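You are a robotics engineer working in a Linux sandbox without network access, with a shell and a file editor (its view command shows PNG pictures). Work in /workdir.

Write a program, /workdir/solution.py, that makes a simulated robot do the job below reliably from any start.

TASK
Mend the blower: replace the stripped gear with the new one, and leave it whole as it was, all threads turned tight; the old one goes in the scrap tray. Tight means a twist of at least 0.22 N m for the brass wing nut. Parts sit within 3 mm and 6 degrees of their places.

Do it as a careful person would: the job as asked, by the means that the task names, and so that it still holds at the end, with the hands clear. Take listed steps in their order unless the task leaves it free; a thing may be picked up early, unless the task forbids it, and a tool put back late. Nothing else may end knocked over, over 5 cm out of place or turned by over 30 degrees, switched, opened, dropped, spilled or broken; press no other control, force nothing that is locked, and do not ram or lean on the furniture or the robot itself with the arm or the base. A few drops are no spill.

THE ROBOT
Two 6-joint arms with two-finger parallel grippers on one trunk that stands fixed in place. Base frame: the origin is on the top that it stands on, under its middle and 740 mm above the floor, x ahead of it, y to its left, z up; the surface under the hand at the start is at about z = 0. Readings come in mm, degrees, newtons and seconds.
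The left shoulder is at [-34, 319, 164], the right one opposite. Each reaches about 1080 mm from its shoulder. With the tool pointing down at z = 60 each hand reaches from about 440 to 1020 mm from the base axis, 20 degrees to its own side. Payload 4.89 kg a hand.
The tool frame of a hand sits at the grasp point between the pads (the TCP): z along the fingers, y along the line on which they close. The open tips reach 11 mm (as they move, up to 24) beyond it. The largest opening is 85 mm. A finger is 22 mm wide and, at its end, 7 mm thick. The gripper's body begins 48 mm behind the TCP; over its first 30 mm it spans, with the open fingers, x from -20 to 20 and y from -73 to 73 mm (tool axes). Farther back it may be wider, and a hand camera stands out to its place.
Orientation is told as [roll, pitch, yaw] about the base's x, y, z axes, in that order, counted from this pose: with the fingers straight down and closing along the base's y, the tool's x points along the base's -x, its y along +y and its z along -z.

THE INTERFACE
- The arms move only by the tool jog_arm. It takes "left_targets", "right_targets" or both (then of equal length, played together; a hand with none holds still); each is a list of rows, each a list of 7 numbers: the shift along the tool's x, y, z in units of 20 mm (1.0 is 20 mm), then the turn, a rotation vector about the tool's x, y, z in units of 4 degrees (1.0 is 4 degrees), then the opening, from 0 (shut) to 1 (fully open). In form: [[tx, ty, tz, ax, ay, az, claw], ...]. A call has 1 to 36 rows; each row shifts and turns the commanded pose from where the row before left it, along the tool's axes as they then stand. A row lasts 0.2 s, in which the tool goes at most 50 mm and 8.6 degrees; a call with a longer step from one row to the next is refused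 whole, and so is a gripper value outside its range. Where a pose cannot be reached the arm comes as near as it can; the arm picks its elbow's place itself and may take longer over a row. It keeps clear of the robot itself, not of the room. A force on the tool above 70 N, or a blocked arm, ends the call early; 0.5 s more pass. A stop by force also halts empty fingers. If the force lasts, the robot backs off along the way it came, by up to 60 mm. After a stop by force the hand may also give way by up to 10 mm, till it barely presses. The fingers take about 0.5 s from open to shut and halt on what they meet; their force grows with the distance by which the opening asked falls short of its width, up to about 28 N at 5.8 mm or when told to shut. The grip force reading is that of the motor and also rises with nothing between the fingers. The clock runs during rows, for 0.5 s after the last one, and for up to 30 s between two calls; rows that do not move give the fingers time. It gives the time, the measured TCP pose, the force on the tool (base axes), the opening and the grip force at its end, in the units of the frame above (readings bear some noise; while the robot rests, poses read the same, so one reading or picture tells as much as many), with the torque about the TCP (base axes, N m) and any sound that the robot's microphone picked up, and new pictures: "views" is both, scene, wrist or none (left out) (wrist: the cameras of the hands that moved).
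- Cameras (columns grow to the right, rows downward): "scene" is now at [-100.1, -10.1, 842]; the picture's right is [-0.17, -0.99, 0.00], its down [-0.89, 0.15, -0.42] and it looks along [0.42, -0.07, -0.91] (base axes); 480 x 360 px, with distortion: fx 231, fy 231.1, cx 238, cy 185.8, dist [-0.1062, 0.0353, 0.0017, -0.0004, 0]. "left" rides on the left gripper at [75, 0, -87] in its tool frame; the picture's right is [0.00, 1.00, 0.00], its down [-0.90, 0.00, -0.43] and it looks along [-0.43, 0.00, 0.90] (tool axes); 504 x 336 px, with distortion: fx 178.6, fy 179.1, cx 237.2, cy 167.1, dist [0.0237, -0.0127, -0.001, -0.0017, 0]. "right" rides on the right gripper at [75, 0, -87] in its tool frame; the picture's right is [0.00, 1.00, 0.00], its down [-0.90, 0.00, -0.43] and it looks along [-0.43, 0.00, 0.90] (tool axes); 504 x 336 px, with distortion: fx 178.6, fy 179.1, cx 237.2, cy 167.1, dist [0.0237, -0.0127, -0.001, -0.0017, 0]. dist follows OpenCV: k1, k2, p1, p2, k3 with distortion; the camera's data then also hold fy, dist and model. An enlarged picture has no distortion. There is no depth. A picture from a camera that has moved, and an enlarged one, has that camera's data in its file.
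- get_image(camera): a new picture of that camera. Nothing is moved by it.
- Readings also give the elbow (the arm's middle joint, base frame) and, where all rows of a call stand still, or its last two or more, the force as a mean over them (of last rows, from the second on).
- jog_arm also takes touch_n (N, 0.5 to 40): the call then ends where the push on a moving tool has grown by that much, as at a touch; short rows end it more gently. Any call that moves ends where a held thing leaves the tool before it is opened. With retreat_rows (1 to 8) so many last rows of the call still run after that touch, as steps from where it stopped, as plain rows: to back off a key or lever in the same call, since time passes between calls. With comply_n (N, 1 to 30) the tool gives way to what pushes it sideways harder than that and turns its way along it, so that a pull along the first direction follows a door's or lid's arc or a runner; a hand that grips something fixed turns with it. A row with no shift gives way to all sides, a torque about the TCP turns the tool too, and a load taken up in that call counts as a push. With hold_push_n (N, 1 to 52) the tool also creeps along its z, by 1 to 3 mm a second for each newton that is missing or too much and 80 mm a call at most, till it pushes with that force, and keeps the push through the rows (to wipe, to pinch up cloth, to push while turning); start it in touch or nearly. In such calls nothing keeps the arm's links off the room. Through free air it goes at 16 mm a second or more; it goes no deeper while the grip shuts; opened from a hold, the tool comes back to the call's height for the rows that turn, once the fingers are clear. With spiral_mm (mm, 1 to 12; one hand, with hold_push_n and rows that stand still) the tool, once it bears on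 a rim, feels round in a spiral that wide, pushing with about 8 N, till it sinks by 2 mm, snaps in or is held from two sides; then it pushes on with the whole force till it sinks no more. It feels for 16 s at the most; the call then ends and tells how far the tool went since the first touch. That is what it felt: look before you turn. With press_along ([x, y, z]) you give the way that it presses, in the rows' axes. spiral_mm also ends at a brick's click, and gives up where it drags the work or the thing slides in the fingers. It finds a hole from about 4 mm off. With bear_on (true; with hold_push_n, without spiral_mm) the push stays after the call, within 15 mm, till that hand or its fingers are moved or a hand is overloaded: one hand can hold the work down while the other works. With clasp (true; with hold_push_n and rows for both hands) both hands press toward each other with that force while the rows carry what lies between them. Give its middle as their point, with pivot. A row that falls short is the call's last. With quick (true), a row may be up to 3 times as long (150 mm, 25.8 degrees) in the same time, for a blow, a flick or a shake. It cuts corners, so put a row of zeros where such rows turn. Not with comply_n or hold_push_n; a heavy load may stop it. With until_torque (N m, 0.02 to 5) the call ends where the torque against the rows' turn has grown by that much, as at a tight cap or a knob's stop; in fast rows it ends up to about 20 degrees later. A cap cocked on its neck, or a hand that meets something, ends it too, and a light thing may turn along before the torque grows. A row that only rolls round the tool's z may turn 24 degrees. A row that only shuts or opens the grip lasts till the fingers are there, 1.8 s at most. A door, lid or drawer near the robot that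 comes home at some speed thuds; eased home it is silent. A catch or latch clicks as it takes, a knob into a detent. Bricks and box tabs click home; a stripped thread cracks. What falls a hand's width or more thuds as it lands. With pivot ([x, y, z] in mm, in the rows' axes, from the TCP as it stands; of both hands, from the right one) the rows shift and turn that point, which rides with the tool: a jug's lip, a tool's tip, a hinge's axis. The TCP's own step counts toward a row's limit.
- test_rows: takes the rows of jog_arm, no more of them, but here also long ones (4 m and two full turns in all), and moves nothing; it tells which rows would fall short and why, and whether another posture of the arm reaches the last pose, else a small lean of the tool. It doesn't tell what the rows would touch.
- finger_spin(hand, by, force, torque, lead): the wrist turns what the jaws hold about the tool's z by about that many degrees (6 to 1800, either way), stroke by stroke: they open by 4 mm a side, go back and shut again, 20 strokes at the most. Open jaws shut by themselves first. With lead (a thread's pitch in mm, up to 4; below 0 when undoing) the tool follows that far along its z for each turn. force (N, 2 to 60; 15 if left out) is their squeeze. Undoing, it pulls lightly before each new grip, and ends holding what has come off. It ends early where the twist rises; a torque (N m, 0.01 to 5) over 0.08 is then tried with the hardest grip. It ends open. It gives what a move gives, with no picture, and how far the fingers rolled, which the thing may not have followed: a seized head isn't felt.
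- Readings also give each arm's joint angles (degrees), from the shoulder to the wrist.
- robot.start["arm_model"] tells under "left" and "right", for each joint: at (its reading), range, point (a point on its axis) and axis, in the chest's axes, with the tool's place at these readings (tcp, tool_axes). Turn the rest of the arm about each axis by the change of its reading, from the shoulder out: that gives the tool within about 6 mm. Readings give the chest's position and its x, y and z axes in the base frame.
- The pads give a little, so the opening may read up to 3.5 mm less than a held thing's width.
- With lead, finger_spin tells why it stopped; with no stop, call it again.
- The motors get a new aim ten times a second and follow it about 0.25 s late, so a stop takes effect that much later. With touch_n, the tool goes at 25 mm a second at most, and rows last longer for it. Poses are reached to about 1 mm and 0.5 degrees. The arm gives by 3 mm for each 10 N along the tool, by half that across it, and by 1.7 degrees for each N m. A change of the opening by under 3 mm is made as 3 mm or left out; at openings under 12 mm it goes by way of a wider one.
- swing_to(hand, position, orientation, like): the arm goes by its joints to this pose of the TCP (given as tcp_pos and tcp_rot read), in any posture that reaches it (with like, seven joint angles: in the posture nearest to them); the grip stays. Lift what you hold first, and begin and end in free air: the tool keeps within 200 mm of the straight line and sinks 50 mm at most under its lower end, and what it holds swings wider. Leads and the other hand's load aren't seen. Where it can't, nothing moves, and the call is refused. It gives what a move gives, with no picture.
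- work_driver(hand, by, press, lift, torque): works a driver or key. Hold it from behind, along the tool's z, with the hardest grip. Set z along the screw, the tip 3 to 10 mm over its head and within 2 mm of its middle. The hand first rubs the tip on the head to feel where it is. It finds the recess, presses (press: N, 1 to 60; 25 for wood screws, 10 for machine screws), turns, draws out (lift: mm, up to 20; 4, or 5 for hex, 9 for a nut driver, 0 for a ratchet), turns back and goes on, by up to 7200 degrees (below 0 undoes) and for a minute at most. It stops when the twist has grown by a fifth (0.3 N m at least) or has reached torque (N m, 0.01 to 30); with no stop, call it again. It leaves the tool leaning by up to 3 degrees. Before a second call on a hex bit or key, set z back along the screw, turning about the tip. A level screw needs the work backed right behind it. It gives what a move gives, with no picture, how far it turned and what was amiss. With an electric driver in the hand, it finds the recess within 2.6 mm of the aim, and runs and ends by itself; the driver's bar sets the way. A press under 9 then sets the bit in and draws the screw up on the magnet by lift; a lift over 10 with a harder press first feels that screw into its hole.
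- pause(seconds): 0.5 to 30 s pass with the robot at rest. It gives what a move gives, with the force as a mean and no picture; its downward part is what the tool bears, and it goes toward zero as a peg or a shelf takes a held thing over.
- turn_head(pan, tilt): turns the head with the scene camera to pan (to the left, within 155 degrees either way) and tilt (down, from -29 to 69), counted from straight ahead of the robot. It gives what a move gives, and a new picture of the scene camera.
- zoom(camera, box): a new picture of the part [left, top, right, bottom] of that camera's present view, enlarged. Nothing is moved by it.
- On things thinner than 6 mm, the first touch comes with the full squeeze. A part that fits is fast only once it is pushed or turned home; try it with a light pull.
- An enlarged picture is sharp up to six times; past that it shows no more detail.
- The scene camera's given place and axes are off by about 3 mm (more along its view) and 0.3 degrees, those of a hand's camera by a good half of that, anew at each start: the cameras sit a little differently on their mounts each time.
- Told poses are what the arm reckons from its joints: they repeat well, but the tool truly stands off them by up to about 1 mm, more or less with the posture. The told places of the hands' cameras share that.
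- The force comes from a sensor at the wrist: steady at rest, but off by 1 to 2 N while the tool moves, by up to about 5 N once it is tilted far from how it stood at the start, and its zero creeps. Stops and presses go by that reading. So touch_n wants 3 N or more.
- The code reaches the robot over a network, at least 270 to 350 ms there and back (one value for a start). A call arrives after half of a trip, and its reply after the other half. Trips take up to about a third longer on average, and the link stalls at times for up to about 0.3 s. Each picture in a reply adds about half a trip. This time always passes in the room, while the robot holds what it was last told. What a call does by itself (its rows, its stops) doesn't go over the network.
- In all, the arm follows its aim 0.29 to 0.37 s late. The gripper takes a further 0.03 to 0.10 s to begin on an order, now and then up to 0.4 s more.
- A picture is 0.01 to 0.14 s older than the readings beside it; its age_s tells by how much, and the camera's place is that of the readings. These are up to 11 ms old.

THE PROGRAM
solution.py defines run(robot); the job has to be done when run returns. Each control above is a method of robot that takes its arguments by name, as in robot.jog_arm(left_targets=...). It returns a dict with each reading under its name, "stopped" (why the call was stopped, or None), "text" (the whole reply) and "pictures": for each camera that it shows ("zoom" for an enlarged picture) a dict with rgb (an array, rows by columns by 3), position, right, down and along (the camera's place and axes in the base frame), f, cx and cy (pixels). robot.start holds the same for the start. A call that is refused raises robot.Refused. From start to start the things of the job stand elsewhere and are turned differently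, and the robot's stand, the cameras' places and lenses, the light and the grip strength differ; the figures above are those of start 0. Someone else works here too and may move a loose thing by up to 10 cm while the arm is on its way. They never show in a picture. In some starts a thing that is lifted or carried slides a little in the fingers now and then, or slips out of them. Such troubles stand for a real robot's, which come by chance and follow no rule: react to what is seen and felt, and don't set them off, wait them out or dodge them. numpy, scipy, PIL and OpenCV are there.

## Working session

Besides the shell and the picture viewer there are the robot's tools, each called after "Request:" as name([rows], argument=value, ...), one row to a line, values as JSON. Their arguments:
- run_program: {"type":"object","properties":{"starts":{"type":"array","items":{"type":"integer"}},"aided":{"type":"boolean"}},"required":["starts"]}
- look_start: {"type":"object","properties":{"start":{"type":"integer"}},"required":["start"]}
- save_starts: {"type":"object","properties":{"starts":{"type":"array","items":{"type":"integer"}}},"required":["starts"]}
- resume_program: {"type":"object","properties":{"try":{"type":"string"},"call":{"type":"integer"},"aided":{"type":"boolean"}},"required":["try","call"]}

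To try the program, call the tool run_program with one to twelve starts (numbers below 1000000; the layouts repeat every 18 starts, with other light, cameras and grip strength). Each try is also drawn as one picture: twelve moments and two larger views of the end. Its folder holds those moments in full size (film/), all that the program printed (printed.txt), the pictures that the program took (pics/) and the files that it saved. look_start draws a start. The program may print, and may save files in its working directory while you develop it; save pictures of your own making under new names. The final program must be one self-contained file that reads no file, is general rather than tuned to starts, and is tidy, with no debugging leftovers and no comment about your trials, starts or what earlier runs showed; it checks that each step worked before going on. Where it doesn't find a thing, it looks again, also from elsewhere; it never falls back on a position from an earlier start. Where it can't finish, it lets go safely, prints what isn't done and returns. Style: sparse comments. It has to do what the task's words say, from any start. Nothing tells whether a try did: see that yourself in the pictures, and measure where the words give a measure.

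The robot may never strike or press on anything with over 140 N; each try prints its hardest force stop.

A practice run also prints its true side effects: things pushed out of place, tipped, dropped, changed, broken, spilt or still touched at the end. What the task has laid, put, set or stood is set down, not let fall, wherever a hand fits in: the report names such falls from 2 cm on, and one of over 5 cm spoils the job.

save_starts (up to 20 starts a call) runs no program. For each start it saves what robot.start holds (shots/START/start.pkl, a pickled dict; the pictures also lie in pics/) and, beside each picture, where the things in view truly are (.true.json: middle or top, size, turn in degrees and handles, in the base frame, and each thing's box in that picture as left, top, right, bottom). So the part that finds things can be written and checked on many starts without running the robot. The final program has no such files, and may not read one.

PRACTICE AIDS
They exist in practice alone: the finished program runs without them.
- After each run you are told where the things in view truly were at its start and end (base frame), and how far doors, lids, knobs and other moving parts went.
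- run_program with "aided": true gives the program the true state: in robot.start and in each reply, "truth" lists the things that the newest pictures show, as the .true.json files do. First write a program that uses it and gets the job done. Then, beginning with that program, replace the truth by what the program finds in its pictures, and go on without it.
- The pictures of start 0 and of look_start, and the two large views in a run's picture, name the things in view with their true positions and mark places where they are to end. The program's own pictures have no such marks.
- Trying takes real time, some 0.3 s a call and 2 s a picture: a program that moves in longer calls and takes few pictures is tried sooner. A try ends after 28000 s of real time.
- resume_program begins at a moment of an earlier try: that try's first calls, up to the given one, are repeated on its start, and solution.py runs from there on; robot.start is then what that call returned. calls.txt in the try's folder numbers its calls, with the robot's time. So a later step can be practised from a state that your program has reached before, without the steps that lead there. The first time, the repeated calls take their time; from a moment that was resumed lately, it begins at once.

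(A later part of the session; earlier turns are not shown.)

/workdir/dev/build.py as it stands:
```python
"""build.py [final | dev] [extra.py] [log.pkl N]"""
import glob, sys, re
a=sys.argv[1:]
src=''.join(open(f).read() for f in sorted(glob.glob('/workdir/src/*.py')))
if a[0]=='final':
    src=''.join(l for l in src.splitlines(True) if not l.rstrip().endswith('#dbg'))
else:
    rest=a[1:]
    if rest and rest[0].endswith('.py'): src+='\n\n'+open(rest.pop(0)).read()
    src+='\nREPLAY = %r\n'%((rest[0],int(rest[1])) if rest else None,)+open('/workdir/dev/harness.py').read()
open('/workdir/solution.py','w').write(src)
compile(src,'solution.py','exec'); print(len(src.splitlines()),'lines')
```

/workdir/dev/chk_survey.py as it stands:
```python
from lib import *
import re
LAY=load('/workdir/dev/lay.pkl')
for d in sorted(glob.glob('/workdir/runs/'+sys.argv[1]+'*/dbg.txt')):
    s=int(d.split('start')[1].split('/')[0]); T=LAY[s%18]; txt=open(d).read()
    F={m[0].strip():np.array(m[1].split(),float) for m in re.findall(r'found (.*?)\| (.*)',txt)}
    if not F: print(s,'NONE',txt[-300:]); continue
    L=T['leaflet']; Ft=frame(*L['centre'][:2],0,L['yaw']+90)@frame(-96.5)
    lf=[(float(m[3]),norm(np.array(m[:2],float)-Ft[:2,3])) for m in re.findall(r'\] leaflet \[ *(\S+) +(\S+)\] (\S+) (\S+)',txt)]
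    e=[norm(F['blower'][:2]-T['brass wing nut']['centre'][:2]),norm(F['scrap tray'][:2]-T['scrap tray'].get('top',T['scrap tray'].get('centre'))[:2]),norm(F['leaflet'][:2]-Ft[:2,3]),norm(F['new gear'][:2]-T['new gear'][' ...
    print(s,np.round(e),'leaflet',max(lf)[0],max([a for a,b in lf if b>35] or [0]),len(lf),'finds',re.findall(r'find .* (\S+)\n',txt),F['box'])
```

Request:
run_program(starts=[412,413,414,415,416,417,418,419,420,421,422,423])

```text
start 412: the program ran to its end; ended at 22 s after 11 calls; force stops 0; side effects: none; picture: runs/038_start412/film.png
truly, at the start (base frame, mm): blower housing middle [191.0, -200.0, 58.0], turned -35.0 degrees; new gear middle [364.0, -338.0, 13.0], turned -76.0 degrees; crank wheel middle [250.0, -248.0, 97.0], turned -35.0 degrees; gear cover middle [219.0, -227.0, 92.0], turned -35.0 degrees; hand crank middle [285.0, -273.0, 153.0], turned -35.0 degrees; brass wing nut middle [203.0, -215.0, 113.0], turned -35.0 degrees; scrap tray top [272.0, 75.0, 4.0], turned -147.0 degrees; leaflet middle [591.0, -277.0, 133.0], turned -105.0 degrees
truly, at the end (base frame, mm): blower housing middle [191.0, -200.0, 58.0], turned -35.0 degrees; new gear middle [364.0, -338.0, 13.0], turned -76.0 degrees; crank wheel middle [250.0, -248.0, 97.0], turned -35.0 degrees; gear cover middle [219.0, -227.0, 92.0], turned -35.0 degrees; hand crank middle [285.0, -273.0, 153.0], turned -35.0 degrees; brass wing nut middle [203.0, -215.0, 113.0], turned -35.0 degrees; scrap tray top [272.0, 75.0, 4.0], turned -147.0 degrees
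[11 21s] real 41 cpu 7

start 413: the program ran to its end; ended at 23 s after 13 calls; force stops 0; side effects: none; picture: runs/038_start413/film.png
truly, at the start (base frame, mm): blower housing middle [214.0, -70.0, 58.0], turned -38.0 degrees; new gear middle [394.0, -208.0, 13.0], turned -60.0 degrees; gear cover middle [240.0, -99.0, 92.0], turned -38.0 degrees; hand crank middle [304.0, -148.0, 153.0], turned -38.0 degrees; brass wing nut middle [224.0, -87.0, 113.0], turned -38.0 degrees; scrap tray top [14.0, 173.0, 4.0], turned 28.0 degrees; leaflet middle [496.0, 47.0, 133.0], turned -41.0 degrees; pipe rack middle [804.0, -709.0, 51.0], turned -45.0 degrees
truly, at the end (base frame, mm): blower housing middle [214.0, -70.0, 58.0], turned -38.0 degrees; new gear middle [394.0, -208.0, 13.0], turned -60.0 degrees; crank wheel middle [270.0, -122.0, 97.0], turned -38.0 degrees; gear cover middle [240.0, -99.0, 92.0], turned -38.0 degrees; hand crank middle [304.0, -148.0, 153.0], turned -38.0 degrees; brass wing nut middle [224.0, -87.0, 113.0], turned -38.0 degrees; scrap tray top [14.0, 173.0, 4.0], turned 28.0 degrees
[13 22s] real 36 cpu 6

start 414: the program ran to its end; ended at 23 s after 13 calls; force stops 0; side effects: none; picture: runs/038_start414/film.png
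truly, at the start (base frame, mm): blower housing middle [225.0, -198.0, 58.0], turned -84.0 degrees; new gear middle [290.0, -424.0, 13.0], turned -108.0 degrees; crank wheel middle [226.0, -274.0, 97.0], turned -84.0 degrees; gear cover middle [222.0, -237.0, 92.0], turned -84.0 degrees; hand crank middle [230.0, -317.0, 153.0], turned -84.0 degrees; brass wing nut middle [221.0, -217.0, 113.0], turned -84.0 degrees; scrap tray top [327.0, 320.0, 4.0], turned -90.0 degrees
truly, at the end (base frame, mm): blower housing middle [225.0, -198.0, 58.0], turned -84.0 degrees; new gear middle [290.0, -424.0, 13.0], turned -108.0 degrees; crank wheel middle [226.0, -274.0, 97.0], turned -84.0 degrees; gear cover middle [222.0, -237.0, 92.0], turned -84.0 degrees; hand crank middle [230.0, -317.0, 153.0], turned -84.0 degrees; brass wing nut middle [221.0, -217.0, 113.0], turned -84.0 degrees; scrap tray top [327.0, 320.0, 4.0], turned -90.0 degrees
[13 20s] real 37 cpu 7

start 415: the program ran to its end; ended at 22 s after 11 calls; force stops 0; side effects: none; picture: runs/038_start415/film.png
truly, at the start (base frame, mm): blower housing middle [307.0, -86.0, 58.0], turned -46.0 degrees; new gear middle [419.0, -315.0, 13.0], turned -43.0 degrees; crank wheel middle [355.0, -145.0, 97.0], turned -46.0 degrees; gear cover middle [329.0, -118.0, 92.0], turned -46.0 degrees; hand crank middle [385.0, -176.0, 153.0], turned -46.0 degrees; brass wing nut middle [315.0, -103.0, 113.0], turned -46.0 degrees; scrap tray top [108.0, 77.0, 4.0], turned -48.0 degrees; leaflet middle [581.0, -25.0, 133.0], turned -41.0 degrees
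truly, at the end (base frame, mm): blower housing middle [307.0, -86.0, 58.0], turned -46.0 degrees; new gear middle [419.0, -315.0, 13.0], turned -43.0 degrees; crank wheel middle [355.0, -145.0, 97.0], turned -46.0 degrees; gear cover middle [329.0, -118.0, 92.0], turned -46.0 degrees; hand crank middle [385.0, -176.0, 153.0], turned -46.0 degrees; brass wing nut middle [315.0, -103.0, 113.0], turned -46.0 degrees; scrap tray top [108.0, 77.0, 4.0], turned -48.0 degrees
[11 21s] real 34 cpu 6

start 416: the program ran to its end; ended at 21 s after 11 calls; force stops 0; side effects: none; picture: runs/038_start416/film.png
truly, at the start (base frame, mm): blower housing middle [378.0, 158.0, 58.0], turned -143.0 degrees; new gear middle [259.0, -270.0, 13.0], turned -100.0 degrees; crank wheel middle [313.0, 118.0, 97.0], turned -143.0 degrees; gear cover middle [343.0, 140.0, 92.0], turned -143.0 degrees; hand crank middle [278.0, 92.0, 153.0], turned -143.0 degrees; brass wing nut middle [359.0, 152.0, 113.0], turned -143.0 degrees; scrap tray top [327.0, 420.0, 4.0], turned -90.0 degrees
truly, at the end (base frame, mm): blower housing middle [378.0, 158.0, 58.0], turned -143.0 degrees; new gear middle [259.0, -270.0, 13.0], turned -100.0 degrees; gear cover middle [343.0, 140.0, 92.0], turned -143.0 degrees; hand crank middle [278.0, 92.0, 153.0], turned -143.0 degrees; brass wing nut middle [359.0, 152.0, 113.0], turned -143.0 degrees; scrap tray top [327.0, 420.0, 4.0], turned -90.0 degrees
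[11 20s] real 35 cpu 6

start 417: the program ran to its end; ended at 22 s after 13 calls; force stops 0; side effects: none; picture: runs/038_start417/film.png
truly, at the start (base frame, mm): blower housing middle [179.0, 20.0, 58.0], turned -87.0 degrees; new gear middle [226.0, -452.0, 13.0], turned -96.0 degrees; gear cover middle [175.0, -18.0, 92.0], turned -87.0 degrees; hand crank middle [179.0, -99.0, 153.0], turned -87.0 degrees; brass wing nut middle [174.0, 2.0, 113.0], turned -87.0 degrees; scrap tray top [227.0, 320.0, 4.0], turned -90.0 degrees; leaflet middle [437.0, -381.0, 133.0], turned -93.0 degrees
truly, at the end (base frame, mm): blower housing middle [179.0, 20.0, 58.0], turned -87.0 degrees; new gear middle [226.0, -452.0, 13.0], turned -96.0 degrees; gear cover middle [175.0, -18.0, 92.0], turned -87.0 degrees; hand crank middle [179.0, -99.0, 153.0], turned -87.0 degrees; brass wing nut middle [174.0, 2.0, 113.0], turned -87.0 degrees; scrap tray top [227.0, 320.0, 4.0], turned -90.0 degrees
[13 21s] real 38 cpu 6

start 418: the program ran to its end; ended at 22 s after 13 calls; force stops 0; side effects: none; picture: runs/038_start418/film.png
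truly, at the start (base frame, mm): blower housing middle [328.0, 148.0, 58.0], turned -144.0 degrees; new gear middle [214.0, -368.0, 13.0], turned -88.0 degrees; crank wheel middle [263.0, 108.0, 97.0], turned -144.0 degrees; gear cover middle [293.0, 130.0, 92.0], turned -144.0 degrees; hand crank middle [228.0, 83.0, 153.0], turned -144.0 degrees; brass wing nut middle [309.0, 142.0, 113.0], turned -144.0 degrees; scrap tray top [327.0, 420.0, 4.0], turned -90.0 degrees; leaflet middle [645.0, -163.0, 133.0], turned -94.0 degrees; scrap tray middle [327.0, 420.0, 12.0], turned -90.0 degrees
truly, at the end (base frame, mm): blower housing middle [328.0, 148.0, 58.0], turned -144.0 degrees; new gear middle [214.0, -368.0, 13.0], turned -88.0 degrees; crank wheel middle [263.0, 108.0, 97.0], turned -144.0 degrees; gear cover middle [293.0, 130.0, 92.0], turned -144.0 degrees; hand crank middle [228.0, 83.0, 153.0], turned -144.0 degrees; brass wing nut middle [309.0, 142.0, 113.0], turned -144.0 degrees; scrap tray top [327.0, 420.0, 4.0], turned -90.0 degrees
[13 21s] real 36 cpu 6

start 419: the program ran to its end; ended at 23 s after 13 calls; force stops 0; side effects: none; picture: runs/038_start419/film.png
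truly, at the start (base frame, mm): blower housing middle [207.0, 125.0, 58.0], turned -67.0 degrees; new gear middle [272.0, -359.0, 13.0], turned -93.0 degrees; crank wheel middle [231.0, 52.0, 97.0], turned -67.0 degrees; gear cover middle [216.0, 87.0, 92.0], turned -67.0 degrees; hand crank middle [248.0, 13.0, 153.0], turned -67.0 degrees; brass wing nut middle [208.0, 105.0, 113.0], turned -67.0 degrees; scrap tray top [277.0, 370.0, 4.0], turned -90.0 degrees; scrap tray middle [277.0, 370.0, 12.0], turned -90.0 degrees
truly, at the end (base frame, mm): blower housing middle [207.0, 125.0, 58.0], turned -67.0 degrees; new gear middle [272.0, -359.0, 13.0], turned -93.0 degrees; crank wheel middle [231.0, 52.0, 97.0], turned -67.0 degrees; gear cover middle [216.0, 87.0, 92.0], turned -67.0 degrees; hand crank middle [248.0, 13.0, 153.0], turned -67.0 degrees; brass wing nut middle [208.0, 105.0, 113.0], turned -67.0 degrees; scrap tray top [277.0, 370.0, 4.0], turned -90.0 degrees
[13 22s] real 40 cpu 6

start 420: the program ran to its end; ended at 23 s after 13 calls; force stops 0; side effects: none; picture: runs/038_start420/film.png
truly, at the start (base frame, mm): blower housing middle [483.0, 159.0, 58.0], turned -150.0 degrees; new gear middle [166.0, -286.0, 13.0], turned -100.0 degrees; crank wheel middle [414.0, 127.0, 97.0], turned -150.0 degrees; gear cover middle [447.0, 145.0, 92.0], turned -150.0 degrees; hand crank middle [377.0, 106.0, 153.0], turned -150.0 degrees; brass wing nut middle [464.0, 155.0, 113.0], turned -150.0 degrees; scrap tray top [327.0, 420.0, 4.0], turned -90.0 degrees; leaflet middle [630.0, -259.0, 133.0], turned -92.0 degrees; scrap tray middle [327.0, 420.0, 12.0], turned -90.0 degrees
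truly, at the end (base frame, mm): blower housing middle [483.0, 159.0, 58.0], turned -150.0 degrees; new gear middle [166.0, -286.0, 13.0], turned -100.0 degrees; crank wheel middle [414.0, 127.0, 97.0], turned -150.0 degrees; gear cover middle [447.0, 145.0, 92.0], turned -150.0 degrees; hand crank middle [377.0, 106.0, 153.0], turned -150.0 degrees; brass wing nut middle [464.0, 155.0, 113.0], turned -150.0 degrees; scrap tray top [327.0, 420.0, 4.0], turned -90.0 degrees
[13 22s] real 36 cpu 6

start 421: the program ran to its end; ended at 23 s after 13 calls; force stops 0; side effects: none; picture: runs/038_start421/film.png
truly, at the start (base frame, mm): blower housing middle [197.0, -184.0, 58.0], turned -77.0 degrees; new gear middle [265.0, -528.0, 13.0], turned -92.0 degrees; crank wheel middle [207.0, -259.0, 97.0], turned -77.0 degrees; gear cover middle [199.0, -222.0, 92.0], turned -77.0 degrees; hand crank middle [217.0, -301.0, 153.0], turned -77.0 degrees; brass wing nut middle [194.0, -203.0, 113.0], turned -77.0 degrees; scrap tray top [177.0, 270.0, 4.0], turned -90.0 degrees; leaflet middle [500.0, -444.0, 133.0], turned -98.0 degrees
truly, at the end (base frame, mm): blower housing middle [197.0, -184.0, 58.0], turned -77.0 degrees; new gear middle [265.0, -528.0, 13.0], turned -92.0 degrees; gear cover middle [199.0, -222.0, 92.0], turned -77.0 degrees; hand crank middle [217.0, -301.0, 153.0], turned -77.0 degrees; brass wing nut middle [194.0, -203.0, 113.0], turned -77.0 degrees; scrap tray top [177.0, 270.0, 4.0], turned -90.0 degrees
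[13 22s] real 41 cpu 6

start 422: the program ran to its end; ended at 22 s after 13 calls; force stops 0; side effects: none; picture: runs/038_start422/film.png
truly, at the start (base frame, mm): blower housing middle [350.0, 173.0, 58.0], turned -110.0 degrees; new gear middle [360.0, -306.0, 13.0], turned -92.0 degrees; crank wheel middle [317.0, 104.0, 97.0], turned -110.0 degrees; gear cover middle [330.0, 140.0, 92.0], turned -110.0 degrees; hand crank middle [303.0, 64.0, 153.0], turned -110.0 degrees; brass wing nut middle [337.0, 158.0, 113.0], turned -110.0 degrees; scrap tray top [277.0, 470.0, 4.0], turned -90.0 degrees; leaflet middle [632.0, -206.0, 133.0], turned -90.0 degrees
truly, at the end (base frame, mm): blower housing middle [350.0, 173.0, 58.0], turned -110.0 degrees; new gear middle [360.0, -306.0, 13.0], turned -92.0 degrees; crank wheel middle [317.0, 104.0, 97.0], turned -110.0 degrees; gear cover middle [330.0, 140.0, 92.0], turned -110.0 degrees; hand crank middle [303.0, 64.0, 153.0], turned -110.0 degrees; brass wing nut middle [337.0, 158.0, 113.0], turned -110.0 degrees; scrap tray top [277.0, 470.0, 4.0], turned -90.0 degrees
[13 22s] real 35 cpu 6

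start 423: the program ran to its end; ended at 22 s after 11 calls; force stops 0; side effects: none; picture: runs/038_start423/film.png
truly, at the start (base frame, mm): blower housing middle [320.0, -241.0, 58.0], turned -135.0 degrees; new gear middle [202.0, -371.0, 13.0], turned -96.0 degrees; crank wheel middle [262.0, -290.0, 97.0], turned -135.0 degrees; gear cover middle [289.0, -263.0, 92.0], turned -135.0 degrees; hand crank middle [232.0, -321.0, 153.0], turned -135.0 degrees; brass wing nut middle [303.0, -249.0, 113.0], turned -135.0 degrees; scrap tray top [277.0, 270.0, 4.0], turned -90.0 degrees; leaflet middle [607.0, -373.0, 133.0], turned -83.0 degrees
truly, at the end (base frame, mm): blower housing middle [320.0, -241.0, 58.0], turned -135.0 degrees; new gear middle [202.0, -371.0, 13.0], turned -96.0 degrees; crank wheel middle [262.0, -290.0, 97.0], turned -135.0 degrees; gear cover middle [289.0, -263.0, 92.0], turned -135.0 degrees; hand crank middle [232.0, -321.0, 153.0], turned -135.0 degrees; brass wing nut middle [303.0, -249.0, 113.0], turned -135.0 degrees; scrap tray top [277.0, 270.0, 4.0], turned -90.0 degrees
[11 20s] real 38 cpu 6
```

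Request:
run_program(starts=[424,425,426,427,428,430,431,432,433,434,435,436])

```text
start 424: the program ran to its end; ended at 24 s after 13 calls; force stops 0; side effects: none; picture: runs/039_start424/film.png
truly, at the start (base frame, mm): blower housing middle [223.0, 28.0, 58.0], turned -87.0 degrees; new gear middle [262.0, -504.0, 13.0], turned -90.0 degrees; gear cover middle [219.0, -11.0, 92.0], turned -87.0 degrees; hand crank middle [223.0, -91.0, 153.0], turned -87.0 degrees; brass wing nut middle [217.0, 9.0, 113.0], turned -87.0 degrees; scrap tray top [177.0, 270.0, 4.0], turned -90.0 degrees; leaflet middle [441.0, -450.0, 133.0], turned -92.0 degrees
truly, at the end (base frame, mm): blower housing middle [223.0, 28.0, 58.0], turned -87.0 degrees; new gear middle [262.0, -504.0, 13.0], turned -90.0 degrees; gear cover middle [219.0, -11.0, 92.0], turned -87.0 degrees; hand crank middle [223.0, -91.0, 153.0], turned -87.0 degrees; brass wing nut middle [217.0, 9.0, 113.0], turned -87.0 degrees; scrap tray top [177.0, 270.0, 4.0], turned -90.0 degrees
[13 22s] real 38 cpu 6

start 425: the program ran to its end; ended at 23 s after 13 calls; force stops 0; side effects: none; picture: runs/039_start425/film.png
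truly, at the start (base frame, mm): blower housing middle [262.0, -263.0, 58.0], turned -107.0 degrees; new gear middle [304.0, -390.0, 13.0], turned -70.0 degrees; gear cover middle [244.0, -298.0, 92.0], turned -107.0 degrees; brass wing nut middle [250.0, -279.0, 113.0], turned -107.0 degrees; scrap tray top [204.0, 21.0, 4.0], turned -106.0 degrees; leaflet middle [593.0, -47.0, 133.0], turned -34.0 degrees
truly, at the end (base frame, mm): blower housing middle [262.0, -263.0, 58.0], turned -107.0 degrees; new gear middle [304.0, -390.0, 13.0], turned -70.0 degrees; crank wheel middle [233.0, -334.0, 97.0], turned -107.0 degrees; gear cover middle [244.0, -298.0, 92.0], turned -107.0 degrees; hand crank middle [221.0, -375.0, 153.0], turned -107.0 degrees; brass wing nut middle [250.0, -279.0, 113.0], turned -107.0 degrees; scrap tray top [204.0, 21.0, 4.0], turned -106.0 degrees
[13 22s] real 37 cpu 6

start 426: the program ran to its end; ended at 22 s after 11 calls; force stops 0; side effects: none; picture: runs/039_start426/film.png
truly, at the start (base frame, mm): blower housing middle [202.0, -135.0, 58.0], turned -55.0 degrees; new gear middle [296.0, -378.0, 13.0], turned -104.0 degrees; crank wheel middle [240.0, -201.0, 97.0], turned -55.0 degrees; gear cover middle [218.0, -170.0, 92.0], turned -55.0 degrees; hand crank middle [265.0, -236.0, 153.0], turned -55.0 degrees; brass wing nut middle [207.0, -154.0, 113.0], turned -55.0 degrees; scrap tray top [277.0, 270.0, 4.0], turned -90.0 degrees; leaflet middle [522.0, -412.0, 133.0], turned -82.0 degrees
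truly, at the end (base frame, mm): blower housing middle [202.0, -135.0, 58.0], turned -55.0 degrees; new gear middle [296.0, -378.0, 13.0], turned -104.0 degrees; crank wheel middle [240.0, -201.0, 97.0], turned -55.0 degrees; gear cover middle [218.0, -170.0, 92.0], turned -55.0 degrees; hand crank middle [265.0, -236.0, 153.0], turned -55.0 degrees; brass wing nut middle [207.0, -154.0, 113.0], turned -55.0 degrees; scrap tray top [277.0, 270.0, 4.0], turned -90.0 degrees
[11 21s] real 36 cpu 7

start 427: the program ran to its end; ended at 22 s after 13 calls; force stops 0; side effects: none; picture: runs/039_start427/film.png
truly, at the start (base frame, mm): blower housing middle [275.0, 140.0, 58.0], turned -118.0 degrees; new gear middle [168.0, -341.0, 13.0], turned -97.0 degrees; crank wheel middle [233.0, 77.0, 97.0], turned -118.0 degrees; gear cover middle [251.0, 110.0, 92.0], turned -118.0 degrees; hand crank middle [213.0, 39.0, 153.0], turned -118.0 degrees; brass wing nut middle [260.0, 127.0, 113.0], turned -118.0 degrees; scrap tray top [277.0, 420.0, 4.0], turned -90.0 degrees; leaflet middle [621.0, -185.0, 133.0], turned -91.0 degrees; scrap tray middle [277.0, 420.0, 12.0], turned -90.0 degrees
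truly, at the end (base frame, mm): blower housing middle [275.0, 140.0, 58.0], turned -118.0 degrees; new gear middle [168.0, -341.0, 13.0], turned -97.0 degrees; crank wheel middle [233.0, 77.0, 97.0], turned -118.0 degrees; gear cover middle [251.0, 110.0, 92.0], turned -118.0 degrees; hand crank middle [213.0, 39.0, 153.0], turned -118.0 degrees; brass wing nut middle [260.0, 127.0, 113.0], turned -118.0 degrees; scrap tray top [277.0, 420.0, 4.0], turned -90.0 degrees
[13 21s] real 35 cpu 6

start 428: the program ran to its end; ended at 31 s after 17 calls; force stops 0; side effects: none; picture: runs/039_start428/film.png
truly, at the start (base frame, mm): blower housing middle [182.0, -194.0, 58.0], turned -36.0 degrees; new gear middle [292.0, -302.0, 13.0], turned -85.0 degrees; crank wheel middle [239.0, -244.0, 97.0], turned -36.0 degrees; gear cover middle [209.0, -222.0, 92.0], turned -36.0 degrees; hand crank middle [274.0, -269.0, 153.0], turned -36.0 degrees; brass wing nut middle [193.0, -210.0, 113.0], turned -36.0 degrees; scrap tray top [277.0, 370.0, 4.0], turned -90.0 degrees; leaflet middle [556.0, -351.0, 133.0], turned -102.0 degrees
truly, at the end (base frame, mm): blower housing middle [182.0, -194.0, 58.0], turned -36.0 degrees; new gear middle [292.0, -302.0, 13.0], turned -85.0 degrees; crank wheel middle [239.0, -244.0, 97.0], turned -36.0 degrees; gear cover middle [209.0, -222.0, 92.0], turned -36.0 degrees; hand crank middle [274.0, -269.0, 153.0], turned -36.0 degrees; brass wing nut middle [193.0, -210.0, 113.0], turned -36.0 degrees; scrap tray top [277.0, 370.0, 4.0], turned -90.0 degrees; leaflet middle [556.0, -351.0, 133.0], turned -102.0 degrees
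[17 29s] real 49 cpu 8

start 430: the program ran to its end; ended at 23 s after 11 calls; force stops 0; side effects: none; picture: runs/039_start430/film.png
truly, at the start (base frame, mm): blower housing middle [191.0, -200.0, 58.0], turned -35.0 degrees; new gear middle [364.0, -338.0, 13.0], turned -76.0 degrees; crank wheel middle [250.0, -248.0, 97.0], turned -35.0 degrees; gear cover middle [219.0, -227.0, 92.0], turned -35.0 degrees; hand crank middle [285.0, -273.0, 153.0], turned -35.0 degrees; brass wing nut middle [203.0, -215.0, 113.0], turned -35.0 degrees; scrap tray top [272.0, 75.0, 4.0], turned -147.0 degrees; leaflet middle [591.0, -277.0, 133.0], turned -105.0 degrees
truly, at the end (base frame, mm): blower housing middle [191.0, -200.0, 58.0], turned -35.0 degrees; new gear middle [364.0, -338.0, 13.0], turned -76.0 degrees; crank wheel middle [250.0, -248.0, 97.0], turned -35.0 degrees; gear cover middle [219.0, -227.0, 92.0], turned -35.0 degrees; hand crank middle [285.0, -273.0, 153.0], turned -35.0 degrees; brass wing nut middle [203.0, -215.0, 113.0], turned -35.0 degrees; scrap tray top [272.0, 75.0, 4.0], turned -147.0 degrees
[11 22s] real 36 cpu 7

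start 431: the program ran to its end; ended at 24 s after 13 calls; force stops 0; side effects: none; picture: runs/039_start431/film.png
truly, at the start (base frame, mm): blower housing middle [214.0, -70.0, 58.0], turned -38.0 degrees; new gear middle [394.0, -208.0, 13.0], turned -60.0 degrees; crank wheel middle [270.0, -122.0, 97.0], turned -38.0 degrees; gear cover middle [240.0, -99.0, 92.0], turned -38.0 degrees; hand crank middle [304.0, -148.0, 153.0], turned -38.0 degrees; brass wing nut middle [224.0, -87.0, 113.0], turned -38.0 degrees; scrap tray top [14.0, 173.0, 4.0], turned 28.0 degrees; leaflet middle [496.0, 47.0, 133.0], turned -41.0 degrees
truly, at the end (base frame, mm): blower housing middle [214.0, -70.0, 58.0], turned -38.0 degrees; new gear middle [394.0, -208.0, 13.0], turned -60.0 degrees; crank wheel middle [270.0, -122.0, 97.0], turned -38.0 degrees; gear cover middle [240.0, -99.0, 92.0], turned -38.0 degrees; hand crank middle [304.0, -148.0, 153.0], turned -38.0 degrees; brass wing nut middle [224.0, -87.0, 113.0], turned -38.0 degrees; scrap tray top [14.0, 173.0, 4.0], turned 28.0 degrees
[13 23s] real 38 cpu 6

start 432: the program ran to its end; ended at 22 s after 11 calls; force stops 0; side effects: none; picture: runs/039_start432/film.png
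truly, at the start (base frame, mm): blower housing middle [225.0, -198.0, 58.0], turned -84.0 degrees; new gear middle [290.0, -424.0, 13.0], turned -108.0 degrees; crank wheel middle [226.0, -274.0, 97.0], turned -84.0 degrees; gear cover middle [222.0, -237.0, 92.0], turned -84.0 degrees; hand crank middle [230.0, -317.0, 153.0], turned -84.0 degrees; brass wing nut middle [221.0, -217.0, 113.0], turned -84.0 degrees; scrap tray top [327.0, 320.0, 4.0], turned -90.0 degrees; leaflet middle [598.0, -369.0, 133.0], turned -86.0 degrees
truly, at the end (base frame, mm): blower housing middle [225.0, -198.0, 58.0], turned -84.0 degrees; new gear middle [290.0, -424.0, 13.0], turned -108.0 degrees; crank wheel middle [226.0, -274.0, 97.0], turned -84.0 degrees; gear cover middle [222.0, -237.0, 92.0], turned -84.0 degrees; hand crank middle [230.0, -317.0, 153.0], turned -84.0 degrees; brass wing nut middle [221.0, -217.0, 113.0], turned -84.0 degrees; scrap tray top [327.0, 320.0, 4.0], turned -90.0 degrees
[11 21s] real 38 cpu 6

start 433: the program ran to its end; ended at 23 s after 13 calls; force stops 0; side effects: none; picture: runs/039_start433/film.png
truly, at the start (base frame, mm): blower housing middle [307.0, -86.0, 58.0], turned -46.0 degrees; new gear middle [419.0, -315.0, 13.0], turned -43.0 degrees; crank wheel middle [355.0, -145.0, 97.0], turned -46.0 degrees; gear cover middle [329.0, -118.0, 92.0], turned -46.0 degrees; hand crank middle [385.0, -176.0, 153.0], turned -46.0 degrees; brass wing nut middle [315.0, -103.0, 113.0], turned -46.0 degrees; scrap tray top [108.0, 77.0, 4.0], turned -48.0 degrees; leaflet middle [581.0, -25.0, 133.0], turned -41.0 degrees
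truly, at the end (base frame, mm): blower housing middle [307.0, -86.0, 58.0], turned -46.0 degrees; new gear middle [419.0, -315.0, 13.0], turned -43.0 degrees; crank wheel middle [355.0, -145.0, 97.0], turned -46.0 degrees; gear cover middle [329.0, -118.0, 92.0], turned -46.0 degrees; hand crank middle [385.0, -176.0, 153.0], turned -46.0 degrees; brass wing nut middle [315.0, -103.0, 113.0], turned -46.0 degrees; scrap tray top [108.0, 77.0, 4.0], turned -48.0 degrees
[13 22s] real 35 cpu 6

start 434: the program ran to its end; ended at 23 s after 13 calls; force stops 0; side effects: none; picture: runs/039_start434/film.png
truly, at the start (base frame, mm): blower housing middle [378.0, 157.0, 58.0], turned -143.0 degrees; new gear middle [259.0, -270.0, 13.0], turned -100.0 degrees; crank wheel middle [313.0, 117.0, 97.0], turned -143.0 degrees; gear cover middle [343.0, 140.0, 92.0], turned -143.0 degrees; hand crank middle [278.0, 92.0, 153.0], turned -143.0 degrees; brass wing nut middle [359.0, 152.0, 113.0], turned -143.0 degrees; scrap tray top [327.0, 420.0, 4.0], turned -90.0 degrees; leaflet middle [619.0, -315.0, 133.0], turned -86.0 degrees; scrap tray middle [327.0, 420.0, 12.0], turned -90.0 degrees
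truly, at the end (base frame, mm): blower housing middle [378.0, 157.0, 58.0], turned -143.0 degrees; new gear middle [259.0, -270.0, 13.0], turned -100.0 degrees; crank wheel middle [313.0, 117.0, 97.0], turned -143.0 degrees; gear cover middle [343.0, 140.0, 92.0], turned -143.0 degrees; hand crank middle [278.0, 92.0, 153.0], turned -143.0 degrees; brass wing nut middle [359.0, 152.0, 113.0], turned -143.0 degrees; scrap tray top [327.0, 420.0, 4.0], turned -90.0 degrees
[13 22s] real 34 cpu 6

start 435: the program ran to its end; ended at 23 s after 13 calls; force stops 0; side effects: none; picture: runs/039_start435/film.png
truly, at the start (base frame, mm): blower housing middle [179.0, 20.0, 58.0], turned -87.0 degrees; gear cover middle [175.0, -18.0, 92.0], turned -87.0 degrees; hand crank middle [179.0, -99.0, 153.0], turned -87.0 degrees; brass wing nut middle [174.0, 2.0, 113.0], turned -87.0 degrees; scrap tray top [227.0, 320.0, 4.0], turned -90.0 degrees; leaflet middle [437.0, -381.0, 133.0], turned -93.0 degrees
truly, at the end (base frame, mm): blower housing middle [179.0, 20.0, 58.0], turned -87.0 degrees; new gear middle [226.0, -452.0, 13.0], turned -96.0 degrees; gear cover middle [175.0, -18.0, 92.0], turned -87.0 degrees; hand crank middle [179.0, -99.0, 153.0], turned -87.0 degrees; brass wing nut middle [174.0, 2.0, 113.0], turned -87.0 degrees; scrap tray top [227.0, 320.0, 4.0], turned -90.0 degrees
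[13 22s] real 37 cpu 6

start 436: the program ran to its end; ended at 23 s after 13 calls; force stops 0; side effects: none; picture: runs/039_start436/film.png
truly, at the start (base frame, mm): blower housing middle [328.0, 148.0, 58.0], turned -144.0 degrees; new gear middle [214.0, -368.0, 13.0], turned -88.0 degrees; crank wheel middle [263.0, 108.0, 97.0], turned -144.0 degrees; gear cover middle [293.0, 130.0, 92.0], turned -144.0 degrees; hand crank middle [228.0, 83.0, 153.0], turned -144.0 degrees; brass wing nut middle [309.0, 142.0, 113.0], turned -144.0 degrees; scrap tray top [327.0, 420.0, 4.0], turned -90.0 degrees; leaflet middle [645.0, -163.0, 133.0], turned -94.0 degrees; scrap tray middle [327.0, 420.0, 12.0], turned -90.0 degrees
truly, at the end (base frame, mm): blower housing middle [328.0, 148.0, 58.0], turned -144.0 degrees; new gear middle [214.0, -368.0, 13.0], turned -88.0 degrees; crank wheel middle [263.0, 108.0, 97.0], turned -144.0 degrees; gear cover middle [293.0, 130.0, 92.0], turned -144.0 degrees; hand crank middle [228.0, 83.0, 153.0], turned -144.0 degrees; brass wing nut middle [309.0, 142.0, 113.0], turned -144.0 degrees; scrap tray top [327.0, 420.0, 4.0], turned -90.0 degrees
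[13 22s] real 38 cpu 6
```

```bash
cd /workdir/dev; python chk_survey.py 038; python chk_survey.py 039
```

```text
412 [ 9. 10.  9. 12.] leaflet 0.47 0.22 5 finds ['0.34', '0.36', '0.42'] [360. -40.   0.]
413 [ 4.  3. 11.  5.] leaflet 0.25 0.08 5 finds ['0.42', '0.55', '0.49'] [ 86.  74. 440.]
414 [ 6.  7. 17.  7.] leaflet 0.31 0.12 5 finds ['0.36', '0.69', '0.05', '0.0', '0.37'] [386. -60.  20.]
415 [ 9. 10. 17. 10.] leaflet 0.25 0.15 5 finds ['0.43', '0.4', '0.48'] [144.  14. 440.]
416 [ 4.  6. 12.  2.] leaflet 0.3 0.17 5 finds ['0.43', '0.68', '0.51'] [358.  47.  20.]
417 [6. 8. 9. 5.] leaflet 0.29 0.16 5 finds ['0.42', '0.51', '0.45'] [276. -64.   0.]
418 [3. 4. 6. 6.] leaflet 0.29 0.17 5 finds ['0.47', '0.73', '0.43'] [360.  44.   0.]
419 [3. 3. 6. 2.] leaflet 0.3 0.14 5 finds ['0.53', '0.8', '0.52'] [312.  -4.   0.]
420 [10. 12. 15. 10.] leaflet 0.31 0.12 5 finds ['0.42', '0.61', '0.51'] [372.  32.   0.]
421 [4. 4. 9. 4.] leaflet 0.36 0.13 5 finds ['0.37', '0.49', '0.43'] [ 228. -112.    0.]
422 [ 8.  8. 12.  7.] leaflet 0.35 0.14 5 finds ['0.4', '0.36', '0.46'] [333.  94.  20.]
423 [ 8.  8. 14.  8.] leaflet 0.3 0.14 5 finds ['0.45', '0.59', '0.42'] [ 328. -110.   20.]
424 [ 3.  1. 11.  7.] leaflet 0.31 0.13 5 finds ['0.38', '0.46', '0.44'] [ 228. -100.    0.]
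425 [2. 1. 8. 2.] leaflet 0.31 0.2 5 finds ['0.26', '0.53', '0.54'] [230. -57. 460.]
426 [5. 6. 6. 6.] leaflet 0.29 0.1 5 finds ['0.4', '0.6', '0.46'] [ 300. -100.    0.]
427 [ 4.  2. 16.  4.] leaflet 0.36 0.17 5 finds ['0.4', '0.8', '0.47'] [324.  56.   0.]
428 [10. 15. 21.  3.] leaflet 0.32 0.16 5 finds ['0.43', '0.67', '0.0', '0.08', '0.02', '0.29'] [324.   8.   0.]
430 [ 1.  1. 10.  1.] leaflet 0.36 0.2 5 finds ['0.48', '0.49', '0.45'] [ 354.  -47. 1780.]
431 [ 6.  6. 12.  5.] leaflet 0.29 0.13 5 finds ['0.45', '0.46', '0.5'] [ 78.  83. 440.]
432 [2. 1. 5. 3.] leaflet 0.3 0.11 5 finds ['0.37', '0.71', '0.41'] [360. -52.   0.]
433 [ 5.  5. 12.  5.] leaflet 0.29 0.17 5 finds ['0.36', '0.3', '0.49'] [153.   5. 440.]
434 [1. 1. 9. 2.] leaflet 0.34 0.13 5 finds ['0.48', '0.52', '0.51'] [372.  44.   0.]
435 [ 1.  1. 11.  4.] leaflet 0.36 0.16 5 finds ['0.48', '0.72', '0.44'] [276. -52.   0.]
436 [4. 8. 8. 5.] leaflet 0.48 0.28 5 finds ['0.4', '0.27', '0.44'] [370.  47.  20.]
```

```bash
cd /workdir; python dev/build.py final; python dev/lint.py; cp solution.py /tmp/final_040.py; grep -c "dbg" solution.py
```

```text
2073 lines
longest line 122 over 125: 0
["print(f'Trouble: {trouble}.')", "print('The blower is mended.')", 'print(f\'Giving up, as {trouble}. Not done: {", ".join(step[0] for step in steps)}.\')', "print(f'The hands are not parked, as {trouble}.')"]
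0
```

Request:
run_program(starts=[329,333,334,335,336,337,338,340,341,342,343,344])

```text
start 329: the program ran to its end; ended at 711 s after 302 calls; force stops 0; side effects: none; picture: runs/040_start329/film.png
truly, at the start (base frame, mm): blower housing middle [207.0, 125.0, 58.0], turned -67.0 degrees; new gear middle [272.0, -359.0, 13.0], turned -93.0 degrees; crank wheel middle [231.0, 52.0, 97.0], turned -67.0 degrees; gear cover middle [216.0, 87.0, 92.0], turned -67.0 degrees; hand crank middle [248.0, 13.0, 153.0], turned -67.0 degrees; brass wing nut middle [208.0, 105.0, 113.0], turned -67.0 degrees; scrap tray top [277.0, 370.0, 4.0], turned -90.0 degrees; leaflet middle [575.0, -353.0, 133.0], turned -94.0 degrees; scrap tray middle [277.0, 370.0, 12.0], turned -90.0 degrees
truly, at the end (base frame, mm): blower housing middle [207.0, 125.0, 58.0], turned -67.0 degrees; crank wheel middle [231.0, 52.0, 97.0], turned -67.0 degrees; gear cover middle [216.0, 86.0, 92.0], turned -67.0 degrees; hand crank middle [247.0, 13.0, 153.0], turned -67.0 degrees; brass wing nut middle [208.0, 105.0, 112.0], turned -99.0 degrees; stripped gear middle [278.0, 391.0, 17.0], turned -110.0 degrees; scrap tray top [277.0, 370.0, 4.0], turned -90.0 degrees
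The blower is mended.

start 333: the program ran to its end; ended at 700 s after 290 calls; force stops 0; side effects: none; picture: runs/040_start333/film.png
truly, at the start (base frame, mm): blower housing middle [320.0, -241.0, 58.0], turned -135.0 degrees; new gear middle [202.0, -371.0, 13.0], turned -96.0 degrees; crank wheel middle [262.0, -290.0, 97.0], turned -135.0 degrees; gear cover middle [289.0, -263.0, 92.0], turned -135.0 degrees; hand crank middle [232.0, -321.0, 153.0], turned -135.0 degrees; brass wing nut middle [303.0, -249.0, 113.0], turned -135.0 degrees; scrap tray top [277.0, 270.0, 4.0], turned -90.0 degrees
truly, at the end (base frame, mm): blower housing middle [320.0, -241.0, 58.0], turned -135.0 degrees; new gear middle [303.0, -249.0, 67.0], turned -74.0 degrees; crank wheel middle [262.0, -290.0, 97.0], turned -135.0 degrees; gear cover middle [288.0, -264.0, 92.0], turned -135.0 degrees; hand crank middle [232.0, -321.0, 153.0], turned -135.0 degrees; brass wing nut middle [303.0, -249.0, 112.0], turned -166.0 degrees; stripped gear middle [278.0, 290.0, 17.0], turned -110.0 degrees; scrap tray top [277.0, 270.0, 4.0], turned -90.0 degrees
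The blower is mended.

start 334: the program ran to its end; ended at 736 s after 309 calls; force stops 0; side effects: none; picture: runs/040_start334/film.png
truly, at the start (base frame, mm): blower housing middle [223.0, 28.0, 58.0], turned -87.0 degrees; new gear middle [262.0, -504.0, 13.0], turned -90.0 degrees; gear cover middle [219.0, -11.0, 92.0], turned -87.0 degrees; hand crank middle [223.0, -91.0, 153.0], turned -87.0 degrees; brass wing nut middle [217.0, 9.0, 113.0], turned -87.0 degrees; scrap tray top [177.0, 270.0, 4.0], turned -90.0 degrees; leaflet middle [441.0, -450.0, 133.0], turned -92.0 degrees
truly, at the end (base frame, mm): blower housing middle [223.0, 27.0, 58.0], turned -87.0 degrees; crank wheel middle [220.0, -49.0, 97.0], turned -82.0 degrees; gear cover middle [218.0, -11.0, 92.0], turned -87.0 degrees; hand crank middle [226.0, -91.0, 153.0], turned -82.0 degrees; brass wing nut middle [217.0, 9.0, 112.0], turned -120.0 degrees; stripped gear middle [177.0, 269.0, 17.0], turned -110.0 degrees; scrap tray top [177.0, 270.0, 4.0], turned -90.0 degrees
Trouble: the new gear is not where it was.
The blower is mended.

start 335: the program ran to its end; ended at 683 s after 307 calls; force stops 0; side effects: none; picture: runs/040_start335/film.png
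truly, at the start (base frame, mm): blower housing middle [262.0, -263.0, 58.0], turned -107.0 degrees; new gear middle [304.0, -390.0, 13.0], turned -70.0 degrees; crank wheel middle [233.0, -334.0, 97.0], turned -107.0 degrees; gear cover middle [244.0, -298.0, 92.0], turned -107.0 degrees; hand crank middle [221.0, -375.0, 153.0], turned -107.0 degrees; brass wing nut middle [250.0, -279.0, 113.0], turned -107.0 degrees; scrap tray top [204.0, 21.0, 4.0], turned -106.0 degrees; leaflet middle [593.0, -47.0, 133.0], turned -34.0 degrees
truly, at the end (base frame, mm): blower housing middle [262.0, -263.0, 58.0], turned -107.0 degrees; new gear middle [250.0, -279.0, 67.0], turned 5.0 degrees; crank wheel middle [233.0, -334.0, 97.0], turned -102.0 degrees; gear cover middle [243.0, -298.0, 92.0], turned -107.0 degrees; hand crank middle [224.0, -376.0, 153.0], turned -102.0 degrees; brass wing nut middle [250.0, -279.0, 112.0], turned -138.0 degrees; stripped gear middle [209.0, 42.0, 17.0], turned -47.0 degrees; scrap tray top [204.0, 21.0, 4.0], turned -106.0 degrees
The blower is mended.

start 336: the program ran to its end; ended at 713 s after 296 calls; force stops 0; side effects: none; picture: runs/040_start336/film.png
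truly, at the start (base frame, mm): blower housing middle [202.0, -135.0, 58.0], turned -55.0 degrees; new gear middle [296.0, -378.0, 13.0], turned -104.0 degrees; crank wheel middle [240.0, -201.0, 97.0], turned -55.0 degrees; gear cover middle [218.0, -170.0, 92.0], turned -55.0 degrees; hand crank middle [265.0, -236.0, 153.0], turned -55.0 degrees; brass wing nut middle [207.0, -154.0, 113.0], turned -55.0 degrees; scrap tray top [277.0, 270.0, 4.0], turned -90.0 degrees; leaflet middle [522.0, -412.0, 133.0], turned -82.0 degrees
truly, at the end (base frame, mm): blower housing middle [202.0, -136.0, 58.0], turned -55.0 degrees; fan pinion middle [185.0, -124.0, 67.0], turned -55.0 degrees; new gear middle [207.0, -154.0, 67.0], turned -94.0 degrees; crank wheel middle [240.0, -201.0, 97.0], turned -55.0 degrees; gear cover middle [219.0, -171.0, 92.0], turned -55.0 degrees; hand crank middle [265.0, -236.0, 153.0], turned -55.0 degrees; brass wing nut middle [207.0, -154.0, 112.0], turned -88.0 degrees; stripped gear middle [281.0, 247.0, 17.0], turned 10.0 degrees; scrap tray top [277.0, 270.0, 4.0], turned -90.0 degrees
Trouble: the scrap tray is not where it was.
The blower is mended.

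start 337: the program ran to its end; ended at 730 s after 309 calls; force stops 0; side effects: none; picture: runs/040_start337/film.png
truly, at the start (base frame, mm): blower housing middle [275.0, 140.0, 58.0], turned -118.0 degrees; new gear middle [168.0, -340.0, 13.0], turned -97.0 degrees; crank wheel middle [233.0, 77.0, 97.0], turned -118.0 degrees; gear cover middle [251.0, 110.0, 92.0], turned -118.0 degrees; hand crank middle [213.0, 39.0, 153.0], turned -118.0 degrees; brass wing nut middle [260.0, 127.0, 113.0], turned -118.0 degrees; scrap tray top [277.0, 420.0, 4.0], turned -90.0 degrees; scrap tray middle [277.0, 420.0, 12.0], turned -90.0 degrees; leaflet middle [621.0, -185.0, 133.0], turned -91.0 degrees
truly, at the end (base frame, mm): blower housing middle [275.0, 140.0, 58.0], turned -118.0 degrees; crank wheel middle [233.0, 77.0, 97.0], turned -119.0 degrees; gear cover middle [252.0, 110.0, 92.0], turned -118.0 degrees; hand crank middle [213.0, 39.0, 153.0], turned -119.0 degrees; brass wing nut middle [260.0, 127.0, 112.0], turned -153.0 degrees; stripped gear middle [275.0, 396.0, 17.0], turned -110.0 degrees; scrap tray top [277.0, 420.0, 4.0], turned -90.0 degrees
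The blower is mended.

start 338: the program ran to its end; ended at 693 s after 290 calls; force stops 0; side effects: none; picture: runs/040_start338/film.png
truly, at the start (base frame, mm): blower housing middle [182.0, -194.0, 58.0], turned -36.0 degrees; new gear middle [292.0, -302.0, 13.0], turned -85.0 degrees; crank wheel middle [239.0, -244.0, 97.0], turned -36.0 degrees; gear cover middle [209.0, -222.0, 92.0], turned -36.0 degrees; hand crank middle [274.0, -269.0, 153.0], turned -36.0 degrees; brass wing nut middle [193.0, -210.0, 113.0], turned -36.0 degrees; scrap tray top [277.0, 370.0, 4.0], turned -90.0 degrees; leaflet middle [556.0, -351.0, 133.0], turned -102.0 degrees
truly, at the end (base frame, mm): blower housing middle [182.0, -194.0, 58.0], turned -36.0 degrees; new gear middle [192.0, -210.0, 67.0], turned 84.0 degrees; crank wheel middle [239.0, -244.0, 97.0], turned -36.0 degrees; gear cover middle [209.0, -222.0, 92.0], turned -36.0 degrees; hand crank middle [274.0, -269.0, 153.0], turned -36.0 degrees; brass wing nut middle [193.0, -210.0, 112.0], turned -71.0 degrees; stripped gear middle [277.0, 347.0, 17.0], turned 53.0 degrees; scrap tray top [277.0, 370.0, 4.0], turned -90.0 degrees
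The blower is mended.

start 340: the program ran to its end; ended at 644 s after 286 calls; force stops 0; side effects: none; picture: runs/040_start340/film.png
truly, at the start (base frame, mm): blower housing middle [191.0, -200.0, 58.0], turned -35.0 degrees; new gear middle [364.0, -338.0, 13.0], turned -76.0 degrees; crank wheel middle [250.0, -248.0, 97.0], turned -35.0 degrees; gear cover middle [219.0, -227.0, 92.0], turned -35.0 degrees; hand crank middle [285.0, -273.0, 153.0], turned -35.0 degrees; brass wing nut middle [203.0, -216.0, 113.0], turned -35.0 degrees; scrap tray top [272.0, 75.0, 4.0], turned -147.0 degrees; leaflet middle [591.0, -277.0, 133.0], turned -106.0 degrees
truly, at the end (base frame, mm): blower housing middle [191.0, -200.0, 58.0], turned -35.0 degrees; new gear middle [202.0, -215.0, 67.0], turned -34.0 degrees; crank wheel middle [250.0, -249.0, 97.0], turned -35.0 degrees; gear cover middle [219.0, -228.0, 92.0], turned -35.0 degrees; hand crank middle [285.0, -273.0, 153.0], turned -35.0 degrees; brass wing nut middle [203.0, -216.0, 112.0], turned -68.0 degrees; stripped gear middle [254.0, 64.0, 17.0], turned -47.0 degrees; scrap tray top [272.0, 75.0, 4.0], turned -147.0 degrees
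The blower is mended.

start 341: the program ran to its end; ended at 1616 s after 521 calls; force stops 0; side effects: none; picture: runs/040_start341/film.png
truly, at the start (base frame, mm): blower housing middle [214.0, -70.0, 58.0], turned -38.0 degrees; new gear middle [394.0, -208.0, 13.0], turned -60.0 degrees; gear cover middle [240.0, -99.0, 92.0], turned -38.0 degrees; hand crank middle [304.0, -148.0, 153.0], turned -38.0 degrees; brass wing nut middle [224.0, -87.0, 113.0], turned -38.0 degrees; scrap tray top [14.0, 173.0, 4.0], turned 28.0 degrees; leaflet middle [496.0, 47.0, 133.0], turned -41.0 degrees
truly, at the end (base frame, mm): blower housing middle [214.0, -70.0, 58.0], turned -38.0 degrees; crank wheel middle [269.0, -122.0, 97.0], turned -38.0 degrees; gear cover middle [240.0, -99.0, 92.0], turned -38.0 degrees; hand crank middle [304.0, -148.0, 153.0], turned -38.0 degrees; brass wing nut middle [224.0, -87.0, 112.0], turned 113.0 degrees; stripped gear middle [-5.0, 162.0, 17.0], turned -90.0 degrees; scrap tray top [14.0, 173.0, 4.0], turned 28.0 degrees
Trouble: the crank has slipped out.
Trouble: the crank has slipped out.
Trouble: the wing nut has slipped out.
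The blower is mended.

start 342: the program ran to its end; ended at 816 s after 320 calls; force stops 0; side effects: none; picture: runs/040_start342/film.png
truly, at the start (base frame, mm): blower housing middle [225.0, -198.0, 58.0], turned -84.0 degrees; new gear middle [290.0, -424.0, 13.0], turned -108.0 degrees; crank wheel middle [226.0, -274.0, 97.0], turned -84.0 degrees; gear cover middle [222.0, -237.0, 92.0], turned -84.0 degrees; hand crank middle [230.0, -317.0, 153.0], turned -84.0 degrees; brass wing nut middle [221.0, -217.0, 113.0], turned -84.0 degrees; scrap tray top [327.0, 320.0, 4.0], turned -90.0 degrees; leaflet middle [598.0, -369.0, 133.0], turned -86.0 degrees
truly, at the end (base frame, mm): blower housing middle [225.0, -198.0, 58.0], turned -84.0 degrees; new gear middle [220.0, -217.0, 67.0], turned -64.0 degrees; crank wheel middle [226.0, -274.0, 97.0], turned -84.0 degrees; gear cover middle [223.0, -237.0, 92.0], turned -84.0 degrees; hand crank middle [230.0, -317.0, 153.0], turned -84.0 degrees; brass wing nut middle [220.0, -217.0, 112.0], turned -113.0 degrees; stripped gear middle [327.0, 298.0, 17.0], turned 10.0 degrees; scrap tray top [327.0, 320.0, 4.0], turned -90.0 degrees
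Trouble: the crank has slipped out.
The blower is mended.

start 343: the program ran to its end; ended at 711 s after 298 calls; force stops 0; side effects: none; picture: runs/040_start343/film.png
truly, at the start (base frame, mm): blower housing middle [307.0, -86.0, 58.0], turned -46.0 degrees; new gear middle [419.0, -315.0, 13.0], turned -43.0 degrees; crank wheel middle [355.0, -145.0, 97.0], turned -46.0 degrees; gear cover middle [329.0, -118.0, 92.0], turned -46.0 degrees; hand crank middle [385.0, -176.0, 153.0], turned -46.0 degrees; brass wing nut middle [315.0, -103.0, 113.0], turned -46.0 degrees; scrap tray top [108.0, 77.0, 4.0], turned -48.0 degrees; leaflet middle [581.0, -25.0, 133.0], turned -41.0 degrees
truly, at the end (base frame, mm): blower housing middle [307.0, -86.0, 58.0], turned -46.0 degrees; new gear middle [316.0, -103.0, 67.0], turned -26.0 degrees; crank wheel middle [355.0, -144.0, 97.0], turned -46.0 degrees; gear cover middle [329.0, -118.0, 92.0], turned -46.0 degrees; hand crank middle [385.0, -175.0, 153.0], turned -46.0 degrees; brass wing nut middle [315.0, -103.0, 112.0], turned -76.0 degrees; stripped gear middle [122.0, 61.0, 17.0], turned -148.0 degrees; scrap tray top [108.0, 77.0, 4.0], turned -48.0 degrees
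The blower is mended.

start 344: the program ran to its end; ended at 735 s after 309 calls; force stops 0; side effects: none; picture: runs/040_start344/film.png
truly, at the start (base frame, mm): blower housing middle [378.0, 157.0, 58.0], turned -143.0 degrees; new gear middle [259.0, -270.0, 13.0], turned -100.0 degrees; crank wheel middle [313.0, 117.0, 97.0], turned -143.0 degrees; gear cover middle [343.0, 140.0, 92.0], turned -143.0 degrees; hand crank middle [278.0, 92.0, 153.0], turned -143.0 degrees; brass wing nut middle [359.0, 152.0, 113.0], turned -143.0 degrees; scrap tray top [327.0, 420.0, 4.0], turned -90.0 degrees; scrap tray middle [327.0, 420.0, 12.0], turned -90.0 degrees
truly, at the end (base frame, mm): blower housing middle [378.0, 157.0, 58.0], turned -143.0 degrees; crank wheel middle [313.0, 118.0, 97.0], turned -143.0 degrees; gear cover middle [344.0, 140.0, 92.0], turned -143.0 degrees; hand crank middle [279.0, 92.0, 153.0], turned -143.0 degrees; brass wing nut middle [359.0, 152.0, 112.0], turned -176.0 degrees; stripped gear middle [328.0, 442.0, 17.0], turned -110.0 degrees; scrap tray top [327.0, 420.0, 4.0], turned -90.0 degrees
Trouble: the cover is not where it was.
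The blower is mended.
```

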